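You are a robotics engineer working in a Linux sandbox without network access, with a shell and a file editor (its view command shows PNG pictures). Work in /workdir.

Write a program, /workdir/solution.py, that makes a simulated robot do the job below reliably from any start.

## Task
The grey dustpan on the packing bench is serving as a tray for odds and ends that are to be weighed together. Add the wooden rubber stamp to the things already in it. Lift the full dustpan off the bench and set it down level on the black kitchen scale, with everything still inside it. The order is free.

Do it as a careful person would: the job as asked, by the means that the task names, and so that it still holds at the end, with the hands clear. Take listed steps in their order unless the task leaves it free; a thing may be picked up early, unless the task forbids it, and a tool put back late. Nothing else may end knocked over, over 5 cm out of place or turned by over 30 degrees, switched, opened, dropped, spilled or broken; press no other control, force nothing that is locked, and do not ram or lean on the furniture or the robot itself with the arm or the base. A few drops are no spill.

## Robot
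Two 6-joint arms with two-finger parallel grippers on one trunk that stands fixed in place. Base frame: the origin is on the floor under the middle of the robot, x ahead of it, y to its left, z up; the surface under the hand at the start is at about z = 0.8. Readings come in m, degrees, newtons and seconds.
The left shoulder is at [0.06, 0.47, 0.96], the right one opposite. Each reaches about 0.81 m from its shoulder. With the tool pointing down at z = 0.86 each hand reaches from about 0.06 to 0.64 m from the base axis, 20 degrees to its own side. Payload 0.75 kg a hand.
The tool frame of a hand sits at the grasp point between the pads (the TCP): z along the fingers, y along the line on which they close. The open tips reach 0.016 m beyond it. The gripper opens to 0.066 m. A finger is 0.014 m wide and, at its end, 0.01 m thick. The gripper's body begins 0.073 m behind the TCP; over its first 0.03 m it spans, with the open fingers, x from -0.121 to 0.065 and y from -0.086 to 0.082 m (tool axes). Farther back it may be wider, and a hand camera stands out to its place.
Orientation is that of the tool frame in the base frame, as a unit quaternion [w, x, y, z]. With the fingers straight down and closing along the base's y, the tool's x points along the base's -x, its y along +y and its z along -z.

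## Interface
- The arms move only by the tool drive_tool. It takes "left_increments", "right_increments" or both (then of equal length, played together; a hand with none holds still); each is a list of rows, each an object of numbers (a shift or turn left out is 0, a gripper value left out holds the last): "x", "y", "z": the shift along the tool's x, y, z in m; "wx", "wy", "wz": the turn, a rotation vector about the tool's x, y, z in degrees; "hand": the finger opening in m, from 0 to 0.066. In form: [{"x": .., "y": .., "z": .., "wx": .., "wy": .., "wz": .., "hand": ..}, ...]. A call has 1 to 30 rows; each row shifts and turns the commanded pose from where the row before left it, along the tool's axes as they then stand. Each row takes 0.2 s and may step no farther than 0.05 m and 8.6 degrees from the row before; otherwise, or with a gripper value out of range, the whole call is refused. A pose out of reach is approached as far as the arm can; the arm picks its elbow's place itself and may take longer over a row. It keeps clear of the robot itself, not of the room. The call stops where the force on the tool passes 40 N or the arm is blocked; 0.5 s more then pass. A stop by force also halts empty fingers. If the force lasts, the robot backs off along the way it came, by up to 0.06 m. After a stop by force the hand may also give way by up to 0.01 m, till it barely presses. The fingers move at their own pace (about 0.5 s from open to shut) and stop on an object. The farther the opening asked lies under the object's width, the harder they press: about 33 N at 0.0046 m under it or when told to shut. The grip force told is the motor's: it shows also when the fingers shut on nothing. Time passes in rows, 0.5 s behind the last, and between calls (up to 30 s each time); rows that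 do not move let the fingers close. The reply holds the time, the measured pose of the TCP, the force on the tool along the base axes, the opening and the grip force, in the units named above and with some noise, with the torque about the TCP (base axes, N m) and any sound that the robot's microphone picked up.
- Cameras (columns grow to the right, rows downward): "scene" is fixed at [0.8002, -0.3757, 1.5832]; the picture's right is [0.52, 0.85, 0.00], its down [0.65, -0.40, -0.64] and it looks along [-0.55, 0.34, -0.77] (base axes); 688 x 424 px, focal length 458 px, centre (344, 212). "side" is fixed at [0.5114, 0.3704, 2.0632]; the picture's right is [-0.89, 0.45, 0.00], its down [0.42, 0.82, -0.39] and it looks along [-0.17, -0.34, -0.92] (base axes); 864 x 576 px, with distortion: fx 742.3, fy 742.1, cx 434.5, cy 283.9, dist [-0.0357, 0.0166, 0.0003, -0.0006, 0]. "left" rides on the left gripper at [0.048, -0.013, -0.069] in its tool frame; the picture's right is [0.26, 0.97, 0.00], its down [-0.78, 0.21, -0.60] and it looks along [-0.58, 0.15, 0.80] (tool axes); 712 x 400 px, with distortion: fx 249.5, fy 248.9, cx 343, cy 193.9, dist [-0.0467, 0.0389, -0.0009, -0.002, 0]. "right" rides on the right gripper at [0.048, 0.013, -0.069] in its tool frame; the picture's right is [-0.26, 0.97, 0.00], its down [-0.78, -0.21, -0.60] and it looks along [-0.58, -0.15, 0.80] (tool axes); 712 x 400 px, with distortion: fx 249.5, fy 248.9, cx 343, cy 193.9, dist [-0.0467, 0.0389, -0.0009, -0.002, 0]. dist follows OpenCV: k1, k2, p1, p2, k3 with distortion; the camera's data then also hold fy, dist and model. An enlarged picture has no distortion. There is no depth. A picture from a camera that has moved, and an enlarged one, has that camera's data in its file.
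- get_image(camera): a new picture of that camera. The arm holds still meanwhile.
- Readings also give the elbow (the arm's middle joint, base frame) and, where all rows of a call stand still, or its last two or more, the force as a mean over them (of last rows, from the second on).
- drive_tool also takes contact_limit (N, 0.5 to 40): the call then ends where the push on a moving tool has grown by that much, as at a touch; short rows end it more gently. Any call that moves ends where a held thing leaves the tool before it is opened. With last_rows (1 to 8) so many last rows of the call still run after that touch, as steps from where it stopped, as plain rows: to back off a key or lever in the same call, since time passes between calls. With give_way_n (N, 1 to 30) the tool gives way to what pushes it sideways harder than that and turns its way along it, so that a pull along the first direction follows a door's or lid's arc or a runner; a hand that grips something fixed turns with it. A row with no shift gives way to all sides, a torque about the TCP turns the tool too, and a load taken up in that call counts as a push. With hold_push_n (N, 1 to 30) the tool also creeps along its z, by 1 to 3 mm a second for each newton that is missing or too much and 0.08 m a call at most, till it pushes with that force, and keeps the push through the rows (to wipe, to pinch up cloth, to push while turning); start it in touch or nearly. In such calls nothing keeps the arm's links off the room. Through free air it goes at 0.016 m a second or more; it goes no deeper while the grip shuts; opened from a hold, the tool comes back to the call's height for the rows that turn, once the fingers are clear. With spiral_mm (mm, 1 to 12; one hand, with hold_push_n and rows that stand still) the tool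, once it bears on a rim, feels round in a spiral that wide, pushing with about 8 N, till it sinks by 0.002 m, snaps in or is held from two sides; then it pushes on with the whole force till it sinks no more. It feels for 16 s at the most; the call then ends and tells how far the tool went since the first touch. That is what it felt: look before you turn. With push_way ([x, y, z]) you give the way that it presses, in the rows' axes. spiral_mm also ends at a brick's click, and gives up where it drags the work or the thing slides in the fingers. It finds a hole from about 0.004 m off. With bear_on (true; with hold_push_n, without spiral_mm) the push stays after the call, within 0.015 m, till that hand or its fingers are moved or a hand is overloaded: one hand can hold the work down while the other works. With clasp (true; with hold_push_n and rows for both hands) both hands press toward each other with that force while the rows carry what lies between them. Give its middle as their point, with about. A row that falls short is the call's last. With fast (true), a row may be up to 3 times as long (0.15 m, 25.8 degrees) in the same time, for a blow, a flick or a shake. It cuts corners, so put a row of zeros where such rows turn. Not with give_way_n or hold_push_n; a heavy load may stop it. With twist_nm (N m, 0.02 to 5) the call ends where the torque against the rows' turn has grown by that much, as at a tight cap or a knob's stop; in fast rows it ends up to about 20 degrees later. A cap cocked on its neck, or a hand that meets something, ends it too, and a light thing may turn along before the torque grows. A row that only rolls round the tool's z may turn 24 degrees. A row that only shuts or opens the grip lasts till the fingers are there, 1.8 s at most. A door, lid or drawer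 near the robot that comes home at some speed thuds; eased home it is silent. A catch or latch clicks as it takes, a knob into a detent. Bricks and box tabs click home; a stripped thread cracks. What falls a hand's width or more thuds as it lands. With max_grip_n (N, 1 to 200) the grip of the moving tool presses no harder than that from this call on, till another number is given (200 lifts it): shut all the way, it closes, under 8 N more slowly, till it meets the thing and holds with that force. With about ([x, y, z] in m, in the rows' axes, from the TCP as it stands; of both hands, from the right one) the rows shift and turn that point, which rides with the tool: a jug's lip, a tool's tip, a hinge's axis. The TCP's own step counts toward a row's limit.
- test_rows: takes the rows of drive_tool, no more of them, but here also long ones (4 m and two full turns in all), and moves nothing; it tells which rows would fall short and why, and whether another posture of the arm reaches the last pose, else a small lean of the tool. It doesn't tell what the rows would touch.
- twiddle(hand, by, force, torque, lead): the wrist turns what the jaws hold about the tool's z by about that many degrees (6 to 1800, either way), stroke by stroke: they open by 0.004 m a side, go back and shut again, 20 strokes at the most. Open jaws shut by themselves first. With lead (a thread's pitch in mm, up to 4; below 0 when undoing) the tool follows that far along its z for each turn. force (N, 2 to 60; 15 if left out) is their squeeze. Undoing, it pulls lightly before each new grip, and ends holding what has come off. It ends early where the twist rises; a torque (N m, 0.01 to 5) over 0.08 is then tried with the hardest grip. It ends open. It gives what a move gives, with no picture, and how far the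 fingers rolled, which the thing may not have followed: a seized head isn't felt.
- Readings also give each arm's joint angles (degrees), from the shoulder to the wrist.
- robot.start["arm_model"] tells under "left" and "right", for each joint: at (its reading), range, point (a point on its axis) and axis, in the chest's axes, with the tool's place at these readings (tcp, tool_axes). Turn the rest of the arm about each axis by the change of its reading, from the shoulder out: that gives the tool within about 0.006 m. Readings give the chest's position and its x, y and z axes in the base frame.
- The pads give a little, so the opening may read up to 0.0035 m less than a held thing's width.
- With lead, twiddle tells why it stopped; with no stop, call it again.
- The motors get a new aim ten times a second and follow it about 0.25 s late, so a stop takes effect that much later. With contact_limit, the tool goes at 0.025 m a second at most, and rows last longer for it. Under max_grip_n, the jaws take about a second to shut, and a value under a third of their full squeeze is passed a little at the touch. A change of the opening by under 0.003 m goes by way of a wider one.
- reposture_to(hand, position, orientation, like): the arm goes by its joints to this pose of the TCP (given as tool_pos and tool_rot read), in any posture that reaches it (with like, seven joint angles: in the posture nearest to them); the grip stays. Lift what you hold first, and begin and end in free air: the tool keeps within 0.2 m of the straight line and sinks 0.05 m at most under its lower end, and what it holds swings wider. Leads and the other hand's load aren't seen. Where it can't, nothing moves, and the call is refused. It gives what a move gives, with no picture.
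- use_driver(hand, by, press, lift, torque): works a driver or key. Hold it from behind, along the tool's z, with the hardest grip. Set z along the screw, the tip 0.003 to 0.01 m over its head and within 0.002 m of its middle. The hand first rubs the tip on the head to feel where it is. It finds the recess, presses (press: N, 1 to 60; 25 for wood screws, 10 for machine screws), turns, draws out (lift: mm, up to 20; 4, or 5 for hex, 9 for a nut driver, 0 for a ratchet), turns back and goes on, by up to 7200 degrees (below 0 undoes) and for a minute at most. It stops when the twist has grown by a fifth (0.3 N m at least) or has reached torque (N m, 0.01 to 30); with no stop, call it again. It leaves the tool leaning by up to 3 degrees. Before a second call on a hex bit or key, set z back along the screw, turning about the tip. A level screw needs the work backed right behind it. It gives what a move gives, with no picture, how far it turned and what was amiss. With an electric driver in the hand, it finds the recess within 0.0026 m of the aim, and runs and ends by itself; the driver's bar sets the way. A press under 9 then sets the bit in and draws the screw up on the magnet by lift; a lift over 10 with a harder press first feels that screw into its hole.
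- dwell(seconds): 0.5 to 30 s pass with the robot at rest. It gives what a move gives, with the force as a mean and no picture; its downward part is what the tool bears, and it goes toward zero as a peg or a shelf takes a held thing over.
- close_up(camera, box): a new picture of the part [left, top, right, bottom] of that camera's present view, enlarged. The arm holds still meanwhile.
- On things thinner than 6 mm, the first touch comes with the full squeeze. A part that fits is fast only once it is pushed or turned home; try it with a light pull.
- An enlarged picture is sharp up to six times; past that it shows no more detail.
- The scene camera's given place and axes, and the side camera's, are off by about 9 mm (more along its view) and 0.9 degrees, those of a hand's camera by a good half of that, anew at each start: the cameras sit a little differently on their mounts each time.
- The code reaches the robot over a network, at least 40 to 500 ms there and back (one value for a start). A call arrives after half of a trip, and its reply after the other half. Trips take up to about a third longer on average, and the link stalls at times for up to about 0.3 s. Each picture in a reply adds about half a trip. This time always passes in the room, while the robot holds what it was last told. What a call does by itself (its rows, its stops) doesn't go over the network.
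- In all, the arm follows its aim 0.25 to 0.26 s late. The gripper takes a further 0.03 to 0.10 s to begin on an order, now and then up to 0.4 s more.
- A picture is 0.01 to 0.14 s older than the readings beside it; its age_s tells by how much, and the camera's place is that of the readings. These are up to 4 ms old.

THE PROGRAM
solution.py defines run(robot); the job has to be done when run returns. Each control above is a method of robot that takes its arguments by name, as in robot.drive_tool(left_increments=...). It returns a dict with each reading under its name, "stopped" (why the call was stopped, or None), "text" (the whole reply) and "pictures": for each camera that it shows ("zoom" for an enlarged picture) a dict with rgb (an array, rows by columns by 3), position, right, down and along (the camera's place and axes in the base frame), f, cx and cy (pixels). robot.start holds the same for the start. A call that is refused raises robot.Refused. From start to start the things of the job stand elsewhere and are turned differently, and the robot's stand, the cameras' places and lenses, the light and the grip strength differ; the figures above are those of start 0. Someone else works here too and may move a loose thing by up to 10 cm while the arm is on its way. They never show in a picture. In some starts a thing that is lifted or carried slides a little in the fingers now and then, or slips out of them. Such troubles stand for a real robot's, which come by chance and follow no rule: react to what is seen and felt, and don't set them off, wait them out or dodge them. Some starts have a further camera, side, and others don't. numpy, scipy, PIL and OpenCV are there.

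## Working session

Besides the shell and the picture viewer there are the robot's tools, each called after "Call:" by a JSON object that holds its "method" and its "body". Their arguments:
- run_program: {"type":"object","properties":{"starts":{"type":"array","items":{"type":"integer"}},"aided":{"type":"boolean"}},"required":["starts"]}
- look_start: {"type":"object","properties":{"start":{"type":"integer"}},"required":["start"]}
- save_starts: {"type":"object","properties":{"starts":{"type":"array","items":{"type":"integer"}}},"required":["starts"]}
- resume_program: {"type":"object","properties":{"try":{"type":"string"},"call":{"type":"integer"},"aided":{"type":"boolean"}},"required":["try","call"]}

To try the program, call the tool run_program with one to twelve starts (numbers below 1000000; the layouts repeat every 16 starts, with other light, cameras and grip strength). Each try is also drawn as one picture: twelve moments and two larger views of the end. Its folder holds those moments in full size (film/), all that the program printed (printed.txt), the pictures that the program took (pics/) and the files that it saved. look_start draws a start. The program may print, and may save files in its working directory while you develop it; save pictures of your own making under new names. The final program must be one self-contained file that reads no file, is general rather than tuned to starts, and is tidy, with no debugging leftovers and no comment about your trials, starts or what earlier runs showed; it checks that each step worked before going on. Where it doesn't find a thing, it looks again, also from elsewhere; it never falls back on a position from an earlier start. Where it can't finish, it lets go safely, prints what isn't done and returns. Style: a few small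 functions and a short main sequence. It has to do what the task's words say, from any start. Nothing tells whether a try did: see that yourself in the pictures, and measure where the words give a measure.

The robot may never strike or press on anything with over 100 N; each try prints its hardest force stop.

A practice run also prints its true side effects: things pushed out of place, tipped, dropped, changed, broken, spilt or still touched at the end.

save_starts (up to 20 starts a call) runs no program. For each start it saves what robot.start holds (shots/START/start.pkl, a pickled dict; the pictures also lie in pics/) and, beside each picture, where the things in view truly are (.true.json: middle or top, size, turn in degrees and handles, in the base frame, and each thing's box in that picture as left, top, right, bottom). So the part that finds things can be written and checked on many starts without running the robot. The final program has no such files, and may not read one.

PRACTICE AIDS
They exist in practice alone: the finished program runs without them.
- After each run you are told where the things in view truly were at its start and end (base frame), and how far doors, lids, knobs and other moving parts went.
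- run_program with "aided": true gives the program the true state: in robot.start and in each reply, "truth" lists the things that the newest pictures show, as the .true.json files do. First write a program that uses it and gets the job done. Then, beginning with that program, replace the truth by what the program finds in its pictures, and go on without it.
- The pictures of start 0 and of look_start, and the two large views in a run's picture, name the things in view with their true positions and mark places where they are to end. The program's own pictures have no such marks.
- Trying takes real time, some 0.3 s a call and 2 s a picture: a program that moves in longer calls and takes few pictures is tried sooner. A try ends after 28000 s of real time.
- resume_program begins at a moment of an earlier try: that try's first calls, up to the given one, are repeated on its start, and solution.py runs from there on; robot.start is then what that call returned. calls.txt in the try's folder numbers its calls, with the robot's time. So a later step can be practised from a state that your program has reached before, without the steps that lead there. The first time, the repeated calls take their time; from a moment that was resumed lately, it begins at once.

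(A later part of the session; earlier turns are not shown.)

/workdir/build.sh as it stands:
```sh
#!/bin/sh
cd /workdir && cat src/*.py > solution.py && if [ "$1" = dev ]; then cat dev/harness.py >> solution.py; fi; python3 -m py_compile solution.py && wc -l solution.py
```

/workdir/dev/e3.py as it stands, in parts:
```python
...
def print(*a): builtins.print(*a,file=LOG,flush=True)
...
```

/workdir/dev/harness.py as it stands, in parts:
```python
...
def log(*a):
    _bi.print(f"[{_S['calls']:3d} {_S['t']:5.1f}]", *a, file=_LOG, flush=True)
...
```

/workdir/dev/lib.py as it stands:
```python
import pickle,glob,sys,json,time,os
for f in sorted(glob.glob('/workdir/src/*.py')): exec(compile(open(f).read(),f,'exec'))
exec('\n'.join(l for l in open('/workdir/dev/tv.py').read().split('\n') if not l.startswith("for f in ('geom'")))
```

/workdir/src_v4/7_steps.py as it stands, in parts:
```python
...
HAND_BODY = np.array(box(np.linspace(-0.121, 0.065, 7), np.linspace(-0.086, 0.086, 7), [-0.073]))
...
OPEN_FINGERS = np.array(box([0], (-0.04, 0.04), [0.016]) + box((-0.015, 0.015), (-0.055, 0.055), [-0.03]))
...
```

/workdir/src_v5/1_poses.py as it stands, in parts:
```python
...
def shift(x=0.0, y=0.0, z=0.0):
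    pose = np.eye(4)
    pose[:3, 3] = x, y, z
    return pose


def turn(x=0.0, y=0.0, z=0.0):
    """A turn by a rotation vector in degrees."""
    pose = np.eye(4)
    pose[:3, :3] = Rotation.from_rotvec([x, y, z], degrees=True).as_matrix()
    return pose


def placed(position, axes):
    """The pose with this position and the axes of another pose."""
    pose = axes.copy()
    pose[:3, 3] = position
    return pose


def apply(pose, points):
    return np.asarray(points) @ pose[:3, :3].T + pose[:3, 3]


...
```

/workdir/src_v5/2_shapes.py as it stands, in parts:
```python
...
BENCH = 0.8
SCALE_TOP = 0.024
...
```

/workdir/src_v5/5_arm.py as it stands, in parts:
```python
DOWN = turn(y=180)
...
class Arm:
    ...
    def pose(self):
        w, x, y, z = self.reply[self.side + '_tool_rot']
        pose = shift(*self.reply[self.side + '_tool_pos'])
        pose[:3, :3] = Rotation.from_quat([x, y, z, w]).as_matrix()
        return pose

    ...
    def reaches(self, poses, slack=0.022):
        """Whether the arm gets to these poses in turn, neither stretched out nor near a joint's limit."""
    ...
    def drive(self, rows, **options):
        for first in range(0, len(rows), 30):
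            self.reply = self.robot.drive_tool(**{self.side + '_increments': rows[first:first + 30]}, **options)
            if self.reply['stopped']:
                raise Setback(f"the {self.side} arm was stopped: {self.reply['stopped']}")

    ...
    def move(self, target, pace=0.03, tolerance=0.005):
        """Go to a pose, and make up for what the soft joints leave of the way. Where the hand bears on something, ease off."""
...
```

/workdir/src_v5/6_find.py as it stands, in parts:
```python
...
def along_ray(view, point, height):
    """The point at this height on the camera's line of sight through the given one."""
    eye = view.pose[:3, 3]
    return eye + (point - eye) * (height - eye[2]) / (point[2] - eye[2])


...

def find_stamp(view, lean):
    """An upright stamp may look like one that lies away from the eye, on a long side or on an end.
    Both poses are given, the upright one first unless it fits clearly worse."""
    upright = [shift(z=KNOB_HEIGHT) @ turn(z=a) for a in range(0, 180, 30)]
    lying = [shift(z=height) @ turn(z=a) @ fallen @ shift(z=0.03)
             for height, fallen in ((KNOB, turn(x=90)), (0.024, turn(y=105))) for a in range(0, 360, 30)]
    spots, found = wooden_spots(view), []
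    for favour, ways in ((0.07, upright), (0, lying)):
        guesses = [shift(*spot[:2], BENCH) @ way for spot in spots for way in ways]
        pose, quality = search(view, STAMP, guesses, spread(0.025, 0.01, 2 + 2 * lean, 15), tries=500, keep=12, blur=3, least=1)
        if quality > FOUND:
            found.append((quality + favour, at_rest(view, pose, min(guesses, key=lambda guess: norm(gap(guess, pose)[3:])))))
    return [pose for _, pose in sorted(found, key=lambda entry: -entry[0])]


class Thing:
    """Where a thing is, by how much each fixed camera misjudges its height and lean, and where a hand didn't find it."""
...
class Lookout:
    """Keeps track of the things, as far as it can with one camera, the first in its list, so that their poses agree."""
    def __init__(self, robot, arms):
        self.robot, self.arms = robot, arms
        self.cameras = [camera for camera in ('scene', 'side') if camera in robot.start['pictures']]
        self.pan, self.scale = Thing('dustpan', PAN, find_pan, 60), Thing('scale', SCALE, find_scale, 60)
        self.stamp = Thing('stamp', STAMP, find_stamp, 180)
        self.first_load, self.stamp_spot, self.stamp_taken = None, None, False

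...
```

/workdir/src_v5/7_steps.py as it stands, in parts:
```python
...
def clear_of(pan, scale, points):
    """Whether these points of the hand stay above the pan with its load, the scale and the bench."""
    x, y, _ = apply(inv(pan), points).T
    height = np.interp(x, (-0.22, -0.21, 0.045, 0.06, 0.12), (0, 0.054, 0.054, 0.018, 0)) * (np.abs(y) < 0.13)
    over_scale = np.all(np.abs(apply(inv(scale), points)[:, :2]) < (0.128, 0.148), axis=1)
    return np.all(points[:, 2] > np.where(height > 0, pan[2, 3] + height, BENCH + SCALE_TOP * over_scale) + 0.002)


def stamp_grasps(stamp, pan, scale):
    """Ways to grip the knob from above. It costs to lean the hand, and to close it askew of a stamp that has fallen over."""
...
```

```bash
cd /workdir; cat src/7_steps.py; cat dev/harness.py; cat dev/fault_drop.py dev/fault_move.py
```

```text
# ---------------------------------------------------------------- the steps of the job

WEIGHING_PLACE = shift(0, 0.042, SCALE_TOP)  # off the middle, so that the pan doesn't rest on the tare button
STAMP_LIFT = 0.072
PAN_LIFT = 0.055
PAN_STRIDE = 0.045  # from one look to the next, so that a pan that has slid is not dragged far
MOST_STEPS = 24
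STAMP_EDGES = box(np.linspace(-0.032, 0.032, 7), (-0.015, 0.015), (-0.045, -0.06)) + box((-0.012, 0.012), (-0.012, 0.012), [0.012])


def plan(arms, pose, grasps, places, ease, allowed=lambda tool: True):
    """The cheapest way for one arm to take a thing and put it down. Grasps and places come as (cost, pose).
    It costs much to leave the arm less slack than the ease: stretched out, it cannot lift, and misreads its forces."""
    options = []
    for (grasp_cost, grasp), (place_cost, place), arm in itertools.product(grasps, places, arms):
        strain = max(0, ease - arm.slack(pose @ grasp), ease - arm.slack(place @ grasp))
        options.append((grasp_cost + place_cost + 4000 * strain + 0.05 * arm.twist(pose @ grasp), arm, grasp, place))
    for _, arm, grasp, place in sorted(options, key=lambda option: option[0]):
        ends = pose @ grasp, place @ grasp
        way = [step for end in ends for step in (end @ shift(z=-STAND_OFF), end, shift(z=STAMP_LIFT) @ end)]
        if allowed(ends[1]) and arm.reaches(way):
            return arm, grasp, place
    raise Setback('no arm reaches both the thing and its place')


def trued(arm, aim, seen, known):
    """An aim taken from the hand's camera, mended for the way there. The hand leans otherwise than it reads,
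    by as much as a thing's seen pose is turned from its known one."""
    here = arm.pose()[:3, 3]
    return placed(here + known[:3, :3] @ seen[:3, :3].T @ (aim[:3, 3] - here), aim)


def take(lookout, arm, thing, grasp, last_look, opening, widths, flat):
    """Close in on a thing by what the hand's camera shows of it, and grip it. On a flat part the fingers are set square."""
    pose, aim = thing.pose, thing.pose @ grasp
    arm.grip(WIDE_OPEN)
    arm.look()
    arm.travel(aim @ shift(z=-last_look - 0.06))
    leeways = spread(0.05, 0.025, 7, 10), spread(0.014, 0.014, 3.5, 3.5), spread(0.007, 0.007, 2.5, 2.5)
    for leeway, distance in zip(leeways, (last_look + 0.025, last_look, None)):
        pose, quality = search(arm.look(), thing.shape, [pose] * 8, leeway)
        if quality < 0.45:
            thing.missed.append(thing.pose)
            raise Setback(f'the {thing.name} is not where it was seen')
        if leeway is leeways[0]:
            lookout.check_unmoved(thing, pose)
        wanted = pose @ grasp
        aim = wanted if flat and arm.reaches([wanted], 0.008) else placed(wanted[:3, 3], aim)
        if distance:
            arm.move(aim @ shift(z=-distance), 0.012)
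    arm.grip(opening)
    arm.move(trued(arm, aim, pose, thing.pose) if flat else aim, 0.01, 0.003)
    arm.grip(0)
    if not widths[0] < arm.opening() < widths[1]:
        raise Setback(f'the fingers missed the {thing.name}')


def check_hold(arm, thing):
    if not arm.holds():
        raise Setback(f'the {thing.name} slipped out of the fingers')


def set_down(arm, push):
    """Rest what the hand holds on what is under it, open the fingers and draw them back."""
    if arm.holds():
        arm.touch_down(push)
    arm.grip(min(arm.opening() + 0.025, WIDE_OPEN))
    arm.glide(arm.pose() @ shift(z=-0.06), 0.012)


def clear_of(pan, scale, points):
    """Whether these points of the hand stay above the pan with its load, the scale and the bench."""
    x, y, _ = apply(inv(pan), points).T
    height = np.interp(x, (-0.22, -0.21, 0.045, 0.06, 0.12), (0, 0.054, 0.054, 0.018, 0)) * (np.abs(y) < 0.13)
    over_scale = np.all(np.abs(apply(inv(scale), points)[:, :2]) < (0.128, 0.148), axis=1)
    return np.all(points[:, 2] > np.where(height > 0, pan[2, 3] + height, BENCH + SCALE_TOP * over_scale) + 0.002)


def stamp_grasps(stamp, pan, scale):
    """Ways to grip the knob from above. It costs to lean the hand, and to close it askew of a stamp that has fallen over."""
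    knob = shift(*stamp[:2, 3], max(stamp[2, 3], BENCH + 0.023))
    grasps = []
    for heading, pitch in itertools.product(range(-180, 180, 15), range(0, 46, 5)):
        tool = knob @ turn(z=heading) @ turn(y=-pitch) @ DOWN
        askew = abs(tool[:3, 1] @ stamp[:3, 2])
        if askew < 0.7 and clear_of(pan, scale, apply(tool, np.r_[HAND_BODY, OPEN_FINGERS])):
            grasps.append((pitch + 200 * askew ** 2, inv(stamp) @ tool))
    return grasps


def room_in_pan(view, pan, cell=0.002):
    """Points of the pan's floor (in its frame), and how far each is from the walls, from what lies there and from what isn't seen."""
    floor = pan_floor((-0.07, 0.072), (-0.09, 0.12), cell)
    colours = np.log(sample_colours(view, apply(pan, floor)) + 12)
    warm, light = cv2.blur(colours[..., 0] - colours[..., 2], (2, 2)), cv2.medianBlur(colours.mean(axis=2), 5)
    coloured = np.abs(warm - np.median(warm)) > 0.2
    bright = cv2.morphologyEx(light, cv2.MORPH_TOPHAT, np.ones((19, 19))) > 0.25
    taken = ndimage.binary_fill_holes(coloured) | ndimage.binary_opening(bright, np.ones((4, 4)))
    free = view.shows(view.project(apply(pan, floor))) & ~taken
    return floor, cell * ndimage.distance_transform_edt(np.pad(free, 1))[1:-1, 1:-1]


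def stamp_places(view, pan, stamp):
    """The best free place in the pan for each way of turning the stamp. The tighter it is, the more it costs.
    The knob keeps away from the back wall, where the fingers will grip the pan."""
    floor, room = room_in_pan(view, pan)
    cell = floor[0, 1, 0] - floor[0, 0, 0]
    cells = np.stack(np.meshgrid(*map(np.arange, room.shape[::-1])), axis=-1)
    places = []
    for angle in range(-180, 180, 15):
        turned = placed([0, 0, 0], turn(z=angle) @ stamp)
        footprint = apply(turned, STAMP_EDGES)[:, :2] @ pan[:2, :2] / cell
        nearness = np.exp([-sample(room, cells + point) / 0.008 for point in footprint])
        crowding = nearness.max(axis=0) + nearness.mean(axis=0) + 2 * (floor[..., 0] < -0.019)
        best = np.unravel_index(crowding.argmin(), room.shape)
        spot = apply(pan, [*floor[best][:2], PAN_FLOOR + stamp[2, 3] - BENCH])
        places.append((200 * crowding[best] + 0.02 * abs(angle), placed(spot, turned)))
    return places


def stamp_halts(scale, stamp):
    """Places on the bench beside the scale, at a high cost, for the other arm to take over."""
    spot = apply(scale, [-0.04, 0.22, stamp[2, 3] - BENCH])
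    return [(1000, placed(spot, turn(z=angle) @ stamp)) for angle in range(-180, 180, 30)]


def add_stamp(lookout):
    """Carry the stamp toward the pan, and into it if one arm reaches that far."""
    stamp, pan, scale = lookout.stamp, lookout.pan, lookout.scale
    places = stamp_places(lookout.view_of(pan), pan.pose, stamp.pose) + stamp_halts(scale.pose, stamp.pose)
    arm, grasp, place = plan(lookout.arms, stamp.pose, stamp_grasps(stamp.pose, pan.pose, scale.pose), places, 0.07,
                             lambda tool: clear_of(pan.pose, scale.pose, apply(tool, HAND_BODY)))
    spot = inv(pan.pose) @ place

    def bring(goal):
        arm.move(nudge(arm.pose(), gap(stamp.pose, goal)), 0.015)
        stamp.pose = goal
        check_hold(arm, stamp)

    take(lookout, arm, stamp, grasp, last_look=0.03, opening=WIDE_OPEN, widths=(0.022, 0.04), flat=False)
    lookout.stamp_taken = True
    lookout.follow(stamp, needed=GLIMPSED)
    bring(shift(z=STAMP_LIFT + pan.pose[2, 3] - BENCH) @ stamp.pose)
    for _ in range(3):
        bring(shift(z=STAMP_LIFT) @ pan.pose @ spot)
        lookout.locate(pan)
        lookout.follow(stamp, needed=GLIMPSED)
        if norm(gap(stamp.pose, pan.pose @ spot)[:2]) < 0.012:
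            break
    bring(shift(z=0.015) @ pan.pose @ spot)
    set_down(arm, 2)
    lookout.stamp_spot = spot


def pan_grasps():
    """Ways to grip the back wall beside the handle, near the centre of mass. Held by the handle, the full pan tips forward."""
    return [(abs(lean - 15), shift(-0.0807, -0.04 * side, 0.028) @ turn(z=90 * side) @ turn(y=-lean) @ DOWN)
            for side in (1, -1) for lean in range(5, 26, 5)]


def pan_places(pan, scale):
    """The place on the scale, and at a high cost those on the bench on the way there, for the other arm to take over."""
    halts = np.arange(0.3, (inv(scale) @ pan)[1, 3] - 0.04, 0.02)
    return [(0, scale @ WEIGHING_PLACE)] + [(400 * y, scale @ shift(0, y)) for y in halts]


def carry_pan(lookout):
    """Carry the pan toward the scale, and onto it if one arm reaches that far."""
    pan, scale = lookout.pan, lookout.scale
    arm, grasp, place = plan(lookout.arms, pan.pose, pan_grasps(), pan_places(pan.pose, scale.pose), 0.1)
    spot = inv(scale.pose) @ place

    def bring(goal, tolerance):
        arm.move(goal @ inv(pan.pose) @ arm.pose(), 0.012, tolerance)
        pan.pose = goal
        check_hold(arm, pan)

    take(lookout, arm, pan, grasp, last_look=0.08, opening=0.024, widths=(0.0015, 0.008), flat=True)
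    lookout.locate(pan)
    way = np.zeros(6)
    for _ in range(20):
        bring(level(nudge(pan.pose, way), BENCH + PAN_LIFT), 0.008)
        lookout.follow(pan, resting=False)
        if pan.pose[2, 3] < BENCH + PAN_LIFT - 0.02 or tilt(pan.pose) > 7:
            raise Setback('the dustpan slid in the fingers')
        if norm(gap(pan.pose, scale.pose)[:2]) > 0.2:
            lookout.locate(scale)
        way = gap(pan.pose, scale.pose @ spot)
        if norm(way[:2]) < 0.015:
            break
        way *= min(1, PAN_STRIDE / norm(way[:2]))
    bring(shift(z=0.012) @ scale.pose @ spot, 0.005)
    set_down(arm, 4)
    pan.pose = scale.pose @ spot


def next_step(lookout):
    """With the hands free, look at the bench. Tell what isn't done, and the step that does it."""
    for arm in lookout.arms:
        if arm.shut:
            set_down(arm, 3)
    lookout.survey()
    if lookout.stamp.pose is not None and not lookout.stamp_in_pan():
        return 'the stamp is not in the dustpan, nor the dustpan weighed with it', add_stamp
    if not lookout.pan_on_scale():
        return 'the dustpan is not on the scale', carry_pan
    if lookout.stamp.pose is None:
        return 'the stamp is nowhere to be seen, and may not be in the dustpan', None
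    if not lookout.load_is_whole():
        return 'something that was in the dustpan is no longer seen in it', None
    return None, None


def run(robot):
    lookout = Lookout(robot, [Arm(robot, 'right'), Arm(robot, 'left')])
    undone = 'the stamp, the dustpan and the scale were not all found'
    for steps_left in range(MOST_STEPS, -1, -1):
        try:
            undone, step = next_step(lookout)
            if not (step and steps_left):
                break
            step(lookout)
        except (Setback, robot.Refused) as setback:
            print(f'Looking again, since {setback}.')
    print(f'Not done: {undone}.' if undone else 'Done: the dustpan is on the scale, with the stamp and its other things in it.')


# ================================================================ DEV HARNESS
import pickle as _pk, time as _time, builtins as _bi, traceback as _tb
np.set_printoptions(precision=3, suppress=True, linewidth=220)
_LOG = None
_FITS = []
_S = dict(truth=[], pic=None, t=0.0, calls=0)
def log(*a):
    _bi.print(f"[{_S['calls']:3d} {_S['t']:5.1f}]", *a, file=_LOG, flush=True)
def _name(shape):
    return {id(PAN): 'pan', id(SCALE): 'scale', id(STAMP): 'stamp', id(CONTROLS): 'display'}.get(id(shape), 'other')
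def _fmt(p):
    if p is None: return 'None'
    return '(%.0f %.0f %.0f | %.1f %.1f %.1f)' % (*(p[:3, 3] * 1e3), *gap(np.eye(4), p)[3:])
def _truth(kind):
    nm = {'pan': 'dustpan', 'scale': 'kitchen scale', 'stamp': 'rubber stamp'}.get(kind)
    out = ''
    for t in _S['truth']:
        if t['name'] == nm:
            if 'top' in t: out += ' top%s' % t['top']
            else: out += ' yaw %s tilt %s z%s' % (t.get('yaw'), t.get('tilt'), t.get('foot_top_z')) + (' h%s' % t['handles'][0] if 'handles' in t else ' c%s' % t.get('centre'))
    return out and ' TRUE' + out
_search = search
def search(view, shape, guesses, spread, *a, **k):
    t = _time.process_time(); pose, q = _search(view, shape, guesses, spread, *a, **k)
    n = _name(shape)
    d = '' if pose is None or len(guesses) > 12 or not len(guesses) else ' d%s' % np.round(gap(guesses[0], pose) * [1e3, 1e3, 1e3, 1, 1, 1], 0).astype(int)
    log(f"  fit {n} {getattr(view,'tag','')} q={q:.2f} {_fmt(pose) if n != 'other' else ''}{d} {_time.process_time() - t:.1f}s{_truth(n)}")
    if n != 'other' or q < 0.6:
        _FITS.append(dict(shape=n, call=_S['calls'], tag=getattr(view, 'tag', ''), jpg=cv2.imencode('.png', view.rgb)[1], usable=cv2.imencode('.png', view.usable)[1], pose=view.pose, focal=view.focal, centre=view.centre,
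                          guess=guesses[0] if len(guesses) else None, spread=np.array(spread), fit=pose, q=q, truth=_S['truth']))
    return pose, q
_vinit = View.__init__
def _vi(self, picture):
    _vinit(self, picture); self.tag = _S['pic']
View.__init__ = _vi
class _Robot:
    def __init__(s, r): s._r = r; s.start = r.start; s.Refused = r.Refused
    def __getattr__(s, n):
        f = getattr(s._r, n)
        def call(**k):
            r = f(**k); _S['calls'] += 1
            _S['t'] = r.get('clock', _S['t'])
            if r.get('pictures'): _S['truth'] = r.get('truth', []); _S['pic'] = k.get('camera')
            if r['stopped']: log('STOPPED', r['stopped'])
            return r
        return call
def _wrap(cls, name, after):
    f = getattr(cls, name)
    def g(self, *a, **k):
        c = _S['calls']; p = self.pose()
        r = f(self, *a, **k); after(self, p, _S['calls'] - c, *a); return r
    setattr(cls, name, g)
def _st(a): return f"w={a.opening():.4f} g={a.reply[a.side+'_gripper_force']} F={a.reply[a.side+'_force']}"
_wrap(Arm, 'move', lambda a, p, n, t, *r: log(f"{a.side} move {_fmt(t @ DOWN)} n={n} miss={np.round(gap(t, a.pose()) * [1e3,1e3,1e3,1,1,1],1)} {_st(a)}"))
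_wrap(Arm, 'grip', lambda a, p, n, w: log(f"{a.side} grip {w} moved={np.round(gap(p, a.pose()) * [1e3,1e3,1e3,1,1,1],1)} {_st(a)}"))
_wrap(Arm, 'touch_down', lambda a, p, n, *r: log(f"{a.side} touch moved={np.round(gap(p, a.pose()) * [1e3,1e3,1e3,1,1,1],1)} {_st(a)} {a.reply['text'][:0]}"))
_CMD = {}
_JL = []
_drive = Arm.drive
def _dr(self, rows, **k):
    c = _CMD.setdefault(self.side, self.pose())
    q0 = np.array(self.reply[self.side + '_joint angles'])[self.chain.used]; t0 = self.reply['clock']
    for r in rows: c = c @ shift(r.get('x', 0), r.get('y', 0), r.get('z', 0)) @ turn(r.get('wx', 0), r.get('wy', 0), r.get('wz', 0))
    _CMD[self.side] = c
    try: _drive(self, rows, **k)
    finally:
        q = np.array(self.reply[self.side + '_joint angles'])[self.chain.used]
        _JL.append(dict(side=self.side, call=_S['calls'], cmd=c, pose=self.pose(), q=q, q0=q0, t0=t0, t=self.reply['clock'], n=len(rows), k=k, F=self.reply[self.side + '_force'], text=self.reply['text'], w=self.opening()))
    if 'hold_push_n' in k and _S['truth']:
        self.robot.get_image(camera='scene'); log('   after touch', _truth('stamp' if self.opening() > 0.026 else 'pan'))
Arm.drive = _dr
_glide = Arm.glide
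def _gl(self, target, *a, **k):
    _glide(self, target, *a, **k); _JL[-1]['target'] = target
Arm.glide = _gl
_plan = plan
def plan(arms, pose, *a, **k):
    t = _time.process_time(); r = _plan(arms, pose, *a, **k)
    log(f"plan {r[0].side} tool {_fmt(pose @ r[1] @ DOWN)} -> {_fmt(r[2] @ r[1] @ DOWN)} place {_fmt(r[2])} {_time.process_time() - t:.1f}s"); return r
_lc = Lookout.load_colours
def _lcw(self):
    r = _lc(self); log('load', (r * 1e4).round()); return r
Lookout.load_colours = _lcw
def print(*a):
    log('PRINT', *a); _bi.print(*a)
_run = run
def run(robot):
    global _LOG
    _LOG = open('log.txt', 'w'); _S['truth'] = robot.start.get('truth', [])
    try: _run(_Robot(robot))
    except Exception: log(_tb.format_exc()); raise
    finally: _pk.dump(_FITS, open('fits.pkl', 'wb')); _pk.dump((_JL, {k: v for k, v in robot.start.items() if k != 'pictures'}), open('moves.pkl', 'wb'))


# ---- DEV fault: the stamp is let go once, early in the carry
_F = dict(n=0)
_check = check_hold
def check_hold(arm, thing):
    if thing.name == 'stamp' and _F['n'] == 0:
        _F['n'] = 1
        k = int(abs(arm.pose()[0, 3]) * 1e4) % 3
        arm.glide(arm.pose() @ [turn(y=15), turn(y=-15), turn(x=12)][k] @ shift(z=-0.01), 0.02)
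        log('FAULT drop', k)
        arm.robot.drive_tool(**{arm.side + '_increments': [{'hand': 0.05}]})
        arm.drive([{'hand': 0}])
    _check(arm, thing)


# ---- DEV fault: the believed place of a thing is wrong by up to 10 cm, as if it had been moved
_F = dict(done=set())
def _off(thing, key, lookout, angles=(0, 360)):
    if key in _F['done']: return
    _F['done'].add(key)
    rng = np.random.default_rng(int(abs(lookout.pan.pose[0, 3]) * 1e6) % 9973)
    a, r = np.radians(rng.uniform(*angles)), rng.uniform(0.04, 0.10)
    thing.pose = nudge(thing.pose, np.array([r * np.cos(a), r * np.sin(a), 0, 0, 0, rng.uniform(-10, 10)]))
    log('FAULT', key, round(r * np.cos(a), 3), round(r * np.sin(a), 3))
_LK = []
_li = Lookout.__init__
def _li2(self, *a): _li(self, *a); _LK.append(self)
Lookout.__init__ = _li2
_take = take
def take(lookout, arm, thing, *a, **k):
    L = _LK[0]
    _off(thing, thing.name + ' before take', L, (110, 250) if thing.name == 'stamp' else (70, 290))
    _take(lookout, arm, thing, *a, **k)
    if thing.name == 'stamp': _off(L.pan, 'pan under stamp', L, (120, 290))
    elif arm.side == 'right': _off(L.scale, 'scale', L)
```

```bash
cd /workdir; cat dev/t56.py; ls runs/037_start2038 runs/037_start2038/pics | head -80; cat runs/037_start2038/calls.txt | cut -c1-150 | head -60; cat runs/037_start2038/printed.txt | head
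```

```text
exec(open('/workdir/dev/lib.py').read())
def picview(p):
    j=json.load(open(p[:-4]+'.json')); j['rgb']=cv2.imread(p)[:,:,::-1].copy(); return View(j)
def f(p): return '(%.0f %.0f %.0f | axis %s long %s)' % (*(p[:3, 3] * 1e3), p[:3,2].round(2), p[:3,0].round(2))
d='/workdir/runs/037_start2038/pics/'
for n in ('041','042','043','044','045','047'): print(n,json.load(open(d+n+'_zoom.json'))['f'])
v=picview(d+'044_zoom.png'); t=time.time()
for p in find_stamp(v,1): print('found',f(p))
print(time.time()-t)
ims=[]
for n in ('045',):
    v=picview(d+n+'_zoom.png')
    G=[shift(0.401,-0.156,0.831)@turn(z=a)@fl@shift(z=0.022) for a in range(0,360,30) for fl in (turn(x=90),turn(x=65),turn(y=105),turn(y=80))]
    p,q=search(v,STAMP,G,spread(0.03,0.01,15,15),tries=1500,keep=16,least=1); print(n,f(p),q); ims.append(draw(v,[(STAMP,p)]))
hs=sorted(glob.glob(d+'*_right.png')+glob.glob(d+'*_left.png')); print([h[-13:] for h in hs])
cv2.imwrite('/workdir/pics/a.png',np.hstack([cv2.resize(i,(560,345)) for i in ims+[cv2.imread(hs[-1])]]))
runs/037_start2038:
calls.txt
film
film.png
pics
printed.txt
solution.py

runs/037_start2038/pics:
000_left.json
000_left.png
000_right.json
000_right.png
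000_scene.json
000_scene.png
000_side.json
000_side.png
004_zoom.json
004_zoom.png
005_zoom.json
005_zoom.png
006_zoom.json
006_zoom.png
007_zoom.json
007_zoom.png
009_zoom.json
009_zoom.png
010_zoom.json
010_zoom.png
011_zoom.json
011_zoom.png
012_zoom.json
012_zoom.png
014_zoom.json
014_zoom.png
016_right.json
016_right.png
020_right.json
020_right.png
021_zoom.json
021_zoom.png
024_right.json
024_right.png
026_right.json
026_right.png
031_zoom.json
031_zoom.png
041_zoom.json
041_zoom.png
042_zoom.json
042_zoom.png
043_zoom.json
043_zoom.png
044_zoom.json
044_zoom.png
045_zoom.json
045_zoom.png
047_zoom.json
047_zoom.png
048_zoom.json
048_zoom.png
049_zoom.json
049_zoom.png
050_zoom.json
050_zoom.png
051_zoom.json
051_zoom.png
053_zoom.json
053_zoom.png
054_zoom.json
054_zoom.png
056_zoom.json
056_zoom.png
057_zoom.json
057_zoom.png
058_zoom.json
058_zoom.png
059_zoom.json
059_zoom.png
060_zoom.json
1 2.8 s drive_tool
2 6.6 s drive_tool
3 7.0 s close_up
4 9.3 s close_up
5 10.3 s close_up
6 13.1 s close_up
7 14.1 s close_up
8 15.1 s close_up
9 15.7 s close_up
10 19.9 s close_up
11 20.9 s close_up
12 22.7 s drive_tool
13 23.1 s get_image
14 28.2 s drive_tool
15 29.5 s drive_tool
16 29.9 s get_image
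17 31.5 s close_up
18 34.2 s drive_tool
19 34.7 s get_image
20 37.3 s drive_tool
21 37.7 s get_image
22 40.0 s drive_tool
23 41.5 s drive_tool
24 43.0 s drive_tool
25 43.5 s close_up
26 46.2 s drive_tool
27 47.6 s drive_tool
28 50.0 s drive_tool
29 52.1 s drive_tool
30 54.3 s drive_tool
31 58.4 s drive_tool
32 58.8 s close_up
33 60.1 s close_up
34 61.5 s close_up
35 62.6 s close_up
36 67.3 s close_up
37 68.6 s close_up
38 69.4 s close_up
39 70.6 s close_up
40 72.0 s close_up
41 73.1 s close_up
42 77.3 s close_up
43 78.5 s close_up
44 79.2 s close_up
45 80.4 s close_up
46 81.6 s close_up
47 82.7 s close_up
48 86.7 s close_up
49 88.0 s close_up
50 88.7 s close_up
51 90.0 s close_up
52 91.4 s close_up
53 92.5 s close_up
54 97.3 s close_up
55 98.5 s close_up
56 99.2 s close_up
57 100.5 s close_up
58 101.8 s close_up
59 102.9 s close_up
60 106.9 s close_up
Looking again, since the right arm was stopped: stopped in row 8 (right hand): the held thing left the tool; the commanded pose is now the measured one.
Looking again, since no arm reaches both the thing and its place.
Looking again, since no arm reaches both the thing and its place.
Looking again, since no arm reaches both the thing and its place.
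Looking again, since no arm reaches both the thing and its place.
Looking again, since no arm reaches both the thing and its place.
Looking again, since the stamp is not where it was seen.
Looking again, since no arm reaches both the thing and its place.
Looking again, since the stamp is not where it was seen.
Looking again, since the stamp is not where it was seen.
```

```bash
cd /workdir; cat dev/lg.sh; cat dev/fv.py
```

```text
#!/bin/sh
# compact log: lg.sh run from to
awk -v a=$2 -v b=$3 '{n=substr($0,2,3)+0} n>=a && n<=b' /workdir/runs/$1/log.txt | grep -v "fit other" | sed -e 's/ z\[[^]]*\]//' -e 's/ F=\[[^,]*,[^,]*,/ Fz/' -e 's/ [0-9.]*s TRUE/ T/' -e 's/  */ /g' -e 's/(the readings are.*//' -e 's/; the commanded pose.*//' -e 's/0\.0*\([0-9]\{3,4\}\)/&/g' | cut -c1-${4:-170}
exec(open('/workdir/dev/lib.py').read())
SH=dict(pan=PAN,scale=SCALE,stamp=STAMP,display=CONTROLS)
def fitview(f):
    v=View.__new__(View); v.rgb=cv2.imdecode(f['jpg'],1); v.usable=cv2.imdecode(f['usable'],0); v.pose=f['pose']; v.focal=f['focal']; v.centre=f['centre']; v.channels=colour_channels(v.rgb); return v
if __name__=='__main__':
    F=load(f'/workdir/runs/{sys.argv[1]}/fits.pkl'); calls=[int(c) for c in sys.argv[2:]]
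    ims=[]
    for c in calls:
        f=[f for f in F if f['call']==c][-1]; v=fitview(f)
        im=draw(v,[(SH.get(f['shape'],FINGERS),f['fit'])]); im[v.usable==0]=im[v.usable==0]//2+np.array([60,0,0],np.uint8)
        cv2.putText(im,f"{c} {f['shape']} {f['q']:.2f}",(5,25),0,0.8,(0,255,255),2); ims.append(im)
    n=2 if len(ims)<=4 else 3
    mont(ims,'/workdir/pics/a.png',cols=n,w=1424//n,h=800//n)
```

```bash
cd /workdir; python3 - <<'E'
import re
p='src/6_find.py'; s=open(p).read()
s=s.replace('''def find_stamp(view, lean):
    """An upright''','''def out_of_scale(view, stamp, scale):
    """A stamp that seems to be in the scale lies on it or leans on it, nearer to the camera."""
    while np.all(np.abs(apply(inv(scale) @ stamp, STAMP.corners)) < (0.117, 0.137, SCALE_TOP - 0.001), axis=1).any():
        stamp = placed(along_ray(view, stamp[:3, 3], stamp[2, 3] + 0.002), stamp)
    return stamp


def find_stamp(view, lean, scale):
    """An upright''')
s=s.replace('''    return [pose for _, pose in sorted(found, key=lambda entry: -entry[0])]''','''    return [out_of_scale(view, pose, scale) for _, pose in sorted(found, key=lambda entry: -entry[0])]''')
s=s.replace('''Thing('stamp', STAMP, find_stamp, 180)''','''Thing('stamp', STAMP, lambda view, lean: find_stamp(view, lean, self.scale.pose), 180)''')
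open(p,'w').write(s)
p='src/7_steps.py'; s=open(p).read()
old=s[s.index('def stamp_grasps'):s.index('def room_in_pan')]
new='''def stamp_grasps(stamp, pan, scale):
    """Ways to grip the knob from above. It costs to lean the hand, to grip high, and to close askew of a stamp that has fallen over."""
    grasps = []
    for heading, pitch in itertools.product(range(-180, 180, 15), range(0, 46, 5)):
        for rise in (0, 0.004, 0.008, 0.012):
            tool = shift(*stamp[:2, 3], max(stamp[2, 3] + rise, BENCH + 0.023)) @ turn(z=heading) @ turn(y=-pitch) @ DOWN
            askew = abs(tool[:3, 1] @ stamp[:3, 2])
            if askew < 0.7 and clear_of(pan, scale, apply(tool, np.r_[HAND_BODY, OPEN_FINGERS])):
                grasps.append((pitch + 8000 * rise + 200 * askew ** 2, inv(stamp) @ tool))
                break
    return grasps


'''
s=s.replace(old,new); open(p,'w').write(s)
E
cat > dev/fault_edge.py <<'E'


# ---- DEV fault: the stamp is let go once, near the scale's edge or the pan's wall
_F = dict(n=0)
_LK = []
_li = Lookout.__init__
def _li2(self, *a): _li(self, *a); _LK.append(self)
Lookout.__init__ = _li2
_check = check_hold
def check_hold(arm, thing):
    if thing.name == 'stamp' and _F['n'] == 0:
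        _F['n'] = 1
        L = _LK[0]
        rng = np.random.default_rng(int(abs(arm.pose()[0, 3]) * 1e6) % 9973)
        here = apply(inv(L.scale.pose), thing.pose[:3, 3])
        goal = apply(L.scale.pose, [np.clip(here[0], -0.06, 0.06), rng.uniform(*_RANGE), here[2]])
        target = shift(*(goal - thing.pose[:3, 3])) @ arm.pose() @ turn(x=rng.uniform(-12, 12), y=rng.uniform(-15, 15))
        if arm.reaches([target]): arm.move(target, 0.02)
        log('FAULT drop', goal, arm.reaches([target]))
        arm.robot.drive_tool(**{arm.side + '_increments': [{'hand': 0.05}]})
        arm.drive([{'hand': 0}])
    _check(arm, thing)
_RANGE = (0.11, 0.19)
E
./build.sh dev
```

```text
1094 solution.py
```

Call:
{"method": "run_program", "body": {"starts": [2038], "aided": true}}

```text
start 2038: the program ran to its end; ended at 256 s after 136 calls; force stops 0; side effects: none; picture: runs/038_start2038/film.png
truly, at the start (base frame, m): rubber stamp middle [0.396, -0.109, 0.839], turned -75.0 degrees; dustpan top [0.4, 0.137, 0.805], turned 0.0 degrees; dustpan middle [0.362, 0.137, 0.832], turned 0.0 degrees; kitchen scale pan top [0.375, -0.282, 0.824], turned 0.0 degrees; kitchen scale middle [0.375, -0.3, 0.812], turned 0.0 degrees; marker pen middle [0.425, 0.087, 0.813], turned -90.0 degrees; empty tape core middle [0.4, 0.198, 0.828], turned -90.0 degrees; kitchen scale tare button middle [0.453, -0.406, 0.825], slid to -0.0 (shut 0.0, open 0.002); this way up label middle [0.548, -0.153, 0.801], turned -90.0 degrees; packing slip middle [0.56, -0.312, 0.8]; fragile label middle [0.548, -0.047, 0.801], turned -90.0 degrees; label backing sheet middle [0.585, -0.1, 0.8], turned -90.0 degrees; checked label middle [0.621, -0.153, 0.801], turned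 -90.0 degrees; heavy label middle [0.621, -0.047, 0.801], turned -90.0 degrees; packing slip middle [0.56, -0.475, 0.8]
truly, at the end (base frame, m): rubber stamp middle [0.356, -0.302, 0.867], turned -90.0 degrees; dustpan top [0.372, -0.264, 0.829], turned 1.0 degrees; dustpan middle [0.334, -0.264, 0.856], turned 1.0 degrees; kitchen scale pan top [0.375, -0.282, 0.824], turned 0.0 degrees; marker pen middle [0.388, -0.314, 0.836], turned -89.0 degrees; kitchen scale tare button middle [0.453, -0.406, 0.825], slid to -0.0 (shut 0.0, open 0.002); kitchen scale middle [0.375, -0.3, 0.812], turned 0.0 degrees; empty tape core middle [0.37, -0.204, 0.852], turned -89.0 degrees
truly, parts that move: kitchen scale tare button slides from 0 (shut) to 2 (open) mm: -0 at the start, -0 to -0 on the way, -0 at the end; top desk pedestal drawer slides from 0 (shut) to 455 (open) mm: 0 at the start, 0 to 0 on the way, 0 at the end
Done: the dustpan is on the scale, with the stamp and its other things in it.
```

```bash
cd /workdir; dev/lg.sh 038_start2038 20 62 200
```

```text
[ 20 43.8] right move (390 -119 878 | 20.9 -36.2 57.5) n=1 miss=[-0.2 0.7 0.9 -0.1 0. -0.2] w=0.0659 g=0.1 Fz 5.7]
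[ 21 43.8] fit stamp right q=0.67 (399 -103 856 | 0.8 4.0 103.5) d[ 0 -1 1 0 0 -1] T yaw -75.0 tilt 0 h[0.396, -0.109, 0.861]
[ 22 47.0] right grip 0.066 moved=[ 0.4 1.1 -0.1 0.1 0. 0.2] w=0.0659 g=0.2 Fz 5.4]
[ 23 48.5] right move (399 -103 856 | 20.9 -36.2 57.5) n=1 miss=[ 0.4 -0.6 -0.1 -0.1 -0. -0. ] w=0.0659 g=0.1 Fz 6.5]
[ 24 49.8] right grip 0 moved=[ 0.9 1.6 0.7 0.2 -0.4 0.1] w=0.0301 g=21.2 Fz 6.2]
[ 25 49.8] fit stamp scene q=0.61 (385 -136 828 | -2.3 -2.3 105.7) d[-2 -2 -4 -1 0 1] T yaw -75.0 tilt 1 h[0.398, -0.11, 0.861]
[ 25 49.8] fit stamp scene q=0.60 (388 -134 831 | -1.7 -2.5 105.5) d[ 1 0 -1 -1 0 1] T yaw -75.0 tilt 1 h[0.398, -0.11, 0.861]
[ 27 54.6] right move (400 -102 928 | 20.8 -36.6 57.6) n=2 miss=[ 0.3 0.2 1.1 -0.3 -0.2 0.3] w=0.0301 g=20.9 Fz -7.2]
[ 29 59.6] right move (383 103 934 | 15.3 -38.2 43.7) n=2 miss=[ 0.9 0.3 0.4 -0.4 -0.2 -0.3] w=0.0301 g=20.8 Fz -1.8]
[ 30 59.6] fit pan scene q=0.77 (401 124 785 | -0.1 0.7 0.9) d[ 1 0 0 1 -2 0] T top[0.4, 0.137, 0.805] yaw 0.0 tilt 0 h[0.243, 0.137, 0.849]
[ 30 59.6] fit pan scene q=0.75 (399 124 785 | -0.7 2.2 0.8) d[0 0 0 0 0 0] T top[0.4, 0.137, 0.805] yaw 0.0 tilt 0 h[0.243, 0.137, 0.849]
[ 31 59.6] fit stamp scene q=0.62 (360 82 908 | -3.7 -2.4 92.2) d[-5 2 0 -2 -1 2] T yaw -89.0 tilt 1 h[0.378, 0.1, 0.939]
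[ 31 59.6] fit stamp scene q=0.60 (361 81 909 | -2.3 -3.0 90.8) d[-4 2 1 -1 -1 1] T yaw -89.0 tilt 1 h[0.378, 0.1, 0.939]
[ 33 65.3] right move (388 102 877 | 14.4 -38.4 42.5) n=2 miss=[0.2 0.2 0.1 0.1 0.1 0.1] w=0.0301 g=21.1 Fz 3.9]
[ 35 70.2] after touch TRUE yaw -90.0 tilt 1 h[0.383, 0.099, 0.865]
[ 37 75.7] after touch TRUE yaw -90.0 tilt 1 h[0.384, 0.099, 0.865]
[ 37 75.7] right touch moved=[ 1. 0.8 -17.8 0.4 -0.4 0.2] w=0.0301 g=21.3 Fz 7.9] 
[ 38 78.5] right grip 0.055099999999999996 moved=[ 0.3 0.3 0.5 0.1 -0.1 -0.1] w=0.0549 g=0.0 Fz 0.2]
[ 42 88.5] right move (240 -470 1130 | 0.0 -30.0 0.0) n=2 miss=[-1.7 0.3 -0.8 0.2 0.5 -0.4] w=0.0549 g=0.1 Fz -6.8]
[ 43 88.5] fit pan scene q=0.79 (399 124 785 | -0.6 2.1 0.8) d[0 0 0 0 0 0] T top[0.4, 0.137, 0.805] yaw 0.0 tilt 0 h[0.243, 0.137, 0.849]
[ 43 88.5] fit pan scene q=0.79 (399 124 785 | -0.6 2.2 0.8) d[0 0 0 0 0 0] T top[0.4, 0.137, 0.805] yaw 0.0 tilt 0 h[0.243, 0.137, 0.849]
[ 44 88.5] fit scale scene q=0.82 (387 -312 792 | -0.3 -0.5 0.8) d[0 0 0 0 0 0] T yaw 0.0 tilt 0 c[0.375, -0.3, 0.812]
[ 44 88.5] fit scale scene q=0.82 (387 -312 792 | -0.3 -0.5 0.8) d[0 0 0 0 0 0] T yaw 0.0 tilt 0 c[0.375, -0.3, 0.812]
[ 45 88.5] fit pan scene q=0.78 (399 124 785 | -0.5 2.1 0.8) d[-11 -3 -15 -1 2 0] T top[0.4, 0.137, 0.805] yaw 0.0 tilt 0 h[0.243, 0.137, 0.849]
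[ 46 88.5] fit stamp scene q=0.74 (367 81 831 | -2.8 -3.2 90.5) d[-2 0 -5 -1 -1 1] T yaw -90.0 tilt 0 h[0.383, 0.099, 0.864]
[ 46 88.5] fit stamp scene q=0.73 (370 82 835 | -2.4 -3.1 90.1) d[ 2 1 -1 -1 -1 0] T yaw -90.0 tilt 0 h[0.383, 0.099, 0.864]
[ 46 88.5] plan left tool (329 166 828 | -11.7 -11.8 -88.7) -> (308 34 828 | -11.7 -11.8 -88.7) place (389 -5 800 | 0.0 0.0 0.7) 0.0s
[ 47 95.2] left grip 0.066 moved=[-1.5 0.8 -0.3 -0.3 -0.6 0.4] w=0.0660 g=0.1 Fz 0.3]
[ 49 100.6] left move (329 202 963 | -11.7 -11.8 -88.7) n=1 miss=[-0.5 3.9 -2.1 0.9 -0.5 0.5] w=0.0660 g=0.1 Fz -4.7]
[ 50 100.6] fit pan left q=0.78 (404 138 796 | 0.5 -1.0 1.0) d[-7 11 -4 1 -1 0] T top[0.4, 0.137, 0.805] yaw 0.0 tilt 0 h[0.243, 0.137, 0.849]
[ 51 100.6] fit pan scene q=0.79 (399 124 784 | -0.7 2.1 0.8) d[0 0 0 0 0 0] T top[0.4, 0.137, 0.805] yaw 0.0 tilt 0 h[0.243, 0.137, 0.849]
[ 51 100.6] fit pan scene q=0.79 (399 124 785 | -0.6 2.1 0.8) d[0 0 0 0 0 0] T top[0.4, 0.137, 0.805] yaw 0.0 tilt 0 h[0.243, 0.137, 0.849]
[ 53 106.5] left move (320 202 925 | -10.5 -12.2 -88.6) n=2 miss=[-1.1 -0.5 -2.1 0.2 0.1 -0.3] w=0.0660 g=0.1 Fz 6.4]
[ 54 106.5] fit pan left q=0.71 (402 138 797 | 0.1 -0.7 1.0) d[-1 0 1 0 0 0] T top[0.4, 0.137, 0.805] yaw 0.0 tilt 0 h[0.243, 0.137, 0.849]
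[ 55 109.8] left move (319 197 902 | -11.0 -12.4 -88.5) n=1 miss=[ 0.4 -0.2 2.4 -0.1 -0.7 0.2] w=0.0660 g=0.0 Fz 6.8]
[ 56 109.8] fit pan left q=0.70 (401 137 797 | -0.2 -1.0 1.4) d[-1 -1 0 0 0 0] T top[0.4, 0.137, 0.805] yaw 0.0 tilt 0 h[0.243, 0.137, 0.849]
[ 57 112.9] left grip 0.024 moved=[-1.1 -0.4 -2.1 0. 0.3 -0.3] w=0.0238 g=0.1 Fz 2.1]
[ 58 115.6] left move (317 176 823 | -11.0 -12.8 -88.1) n=1 miss=[ 1.5 0.1 1.9 -0.1 -0.2 0.3] w=0.0238 g=0.0 Fz 6.9]
[ 59 116.9] left grip 0 moved=[-0.7 0. -1. 0.1 0. -0.6] w=0.0027 g=21.1 Fz 6.1]
[ 60 116.9] fit pan scene q=0.74 (403 126 786 | -0.6 1.7 2.3) d[4 2 2 0 0 2] T top[0.402, 0.139, 0.805] yaw 1.0 tilt 0 h[0.246, 0.135, 0.849]
[ 60 116.9] fit pan scene q=0.74 (402 126 786 | -0.6 1.9 2.3) d[3 2 1 0 0 2] T top[0.402, 0.139, 0.805] yaw 1.0 tilt 0 h[0.246, 0.135, 0.849]
[ 62 121.6] left move (318 176 879 | -10.9 -13.0 -88.4) n=2 miss=[-1.2 1.2 -0.9 0.2 0.3 0. ] w=0.0029 g=21.3 Fz -13.3]
```

```bash
cd /workdir; ./build.sh dev; cat dev/fault_edge.py >> solution.py; cat > dev/drop.py <<'E'
import sys,glob,re
for d in sorted(glob.glob(f'/workdir/runs/{sys.argv[1]}_*')):
    L=open(d+'/log.txt').read().splitlines()
    i=[k for k,l in enumerate(L) if 'FAULT' in l]
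    print('==',d.split('/')[-1])
    if not i: print('  no fault'); continue
    n=0
    for l in L[i[0]:]:
        if 'fit pan' in l and 'scene' not in l and 'side' not in l: break
        if any(w in l for w in ('PRINT','plan ','STOPPED','grip 0 ')) or ('fit stamp' in l and ('right' in l or 'left' in l)):
            l=re.sub(r' z\[[^]]*\]| [0-9.]+s(?= TRUE|$)|moved=\[[^]]*\]|F=\[[^]]*\]|Looking again, since|; the commanded.*| -> \([^)]*\)','',l); l=re.sub(r'  +',' ',l)
            print('  ',l[:150]); n+=1
            if n>int(sys.argv[2]): break
    print('  END',[l for l in L if 'PRINT' in l][-1][:70])
E
```

```text
1094 solution.py
```

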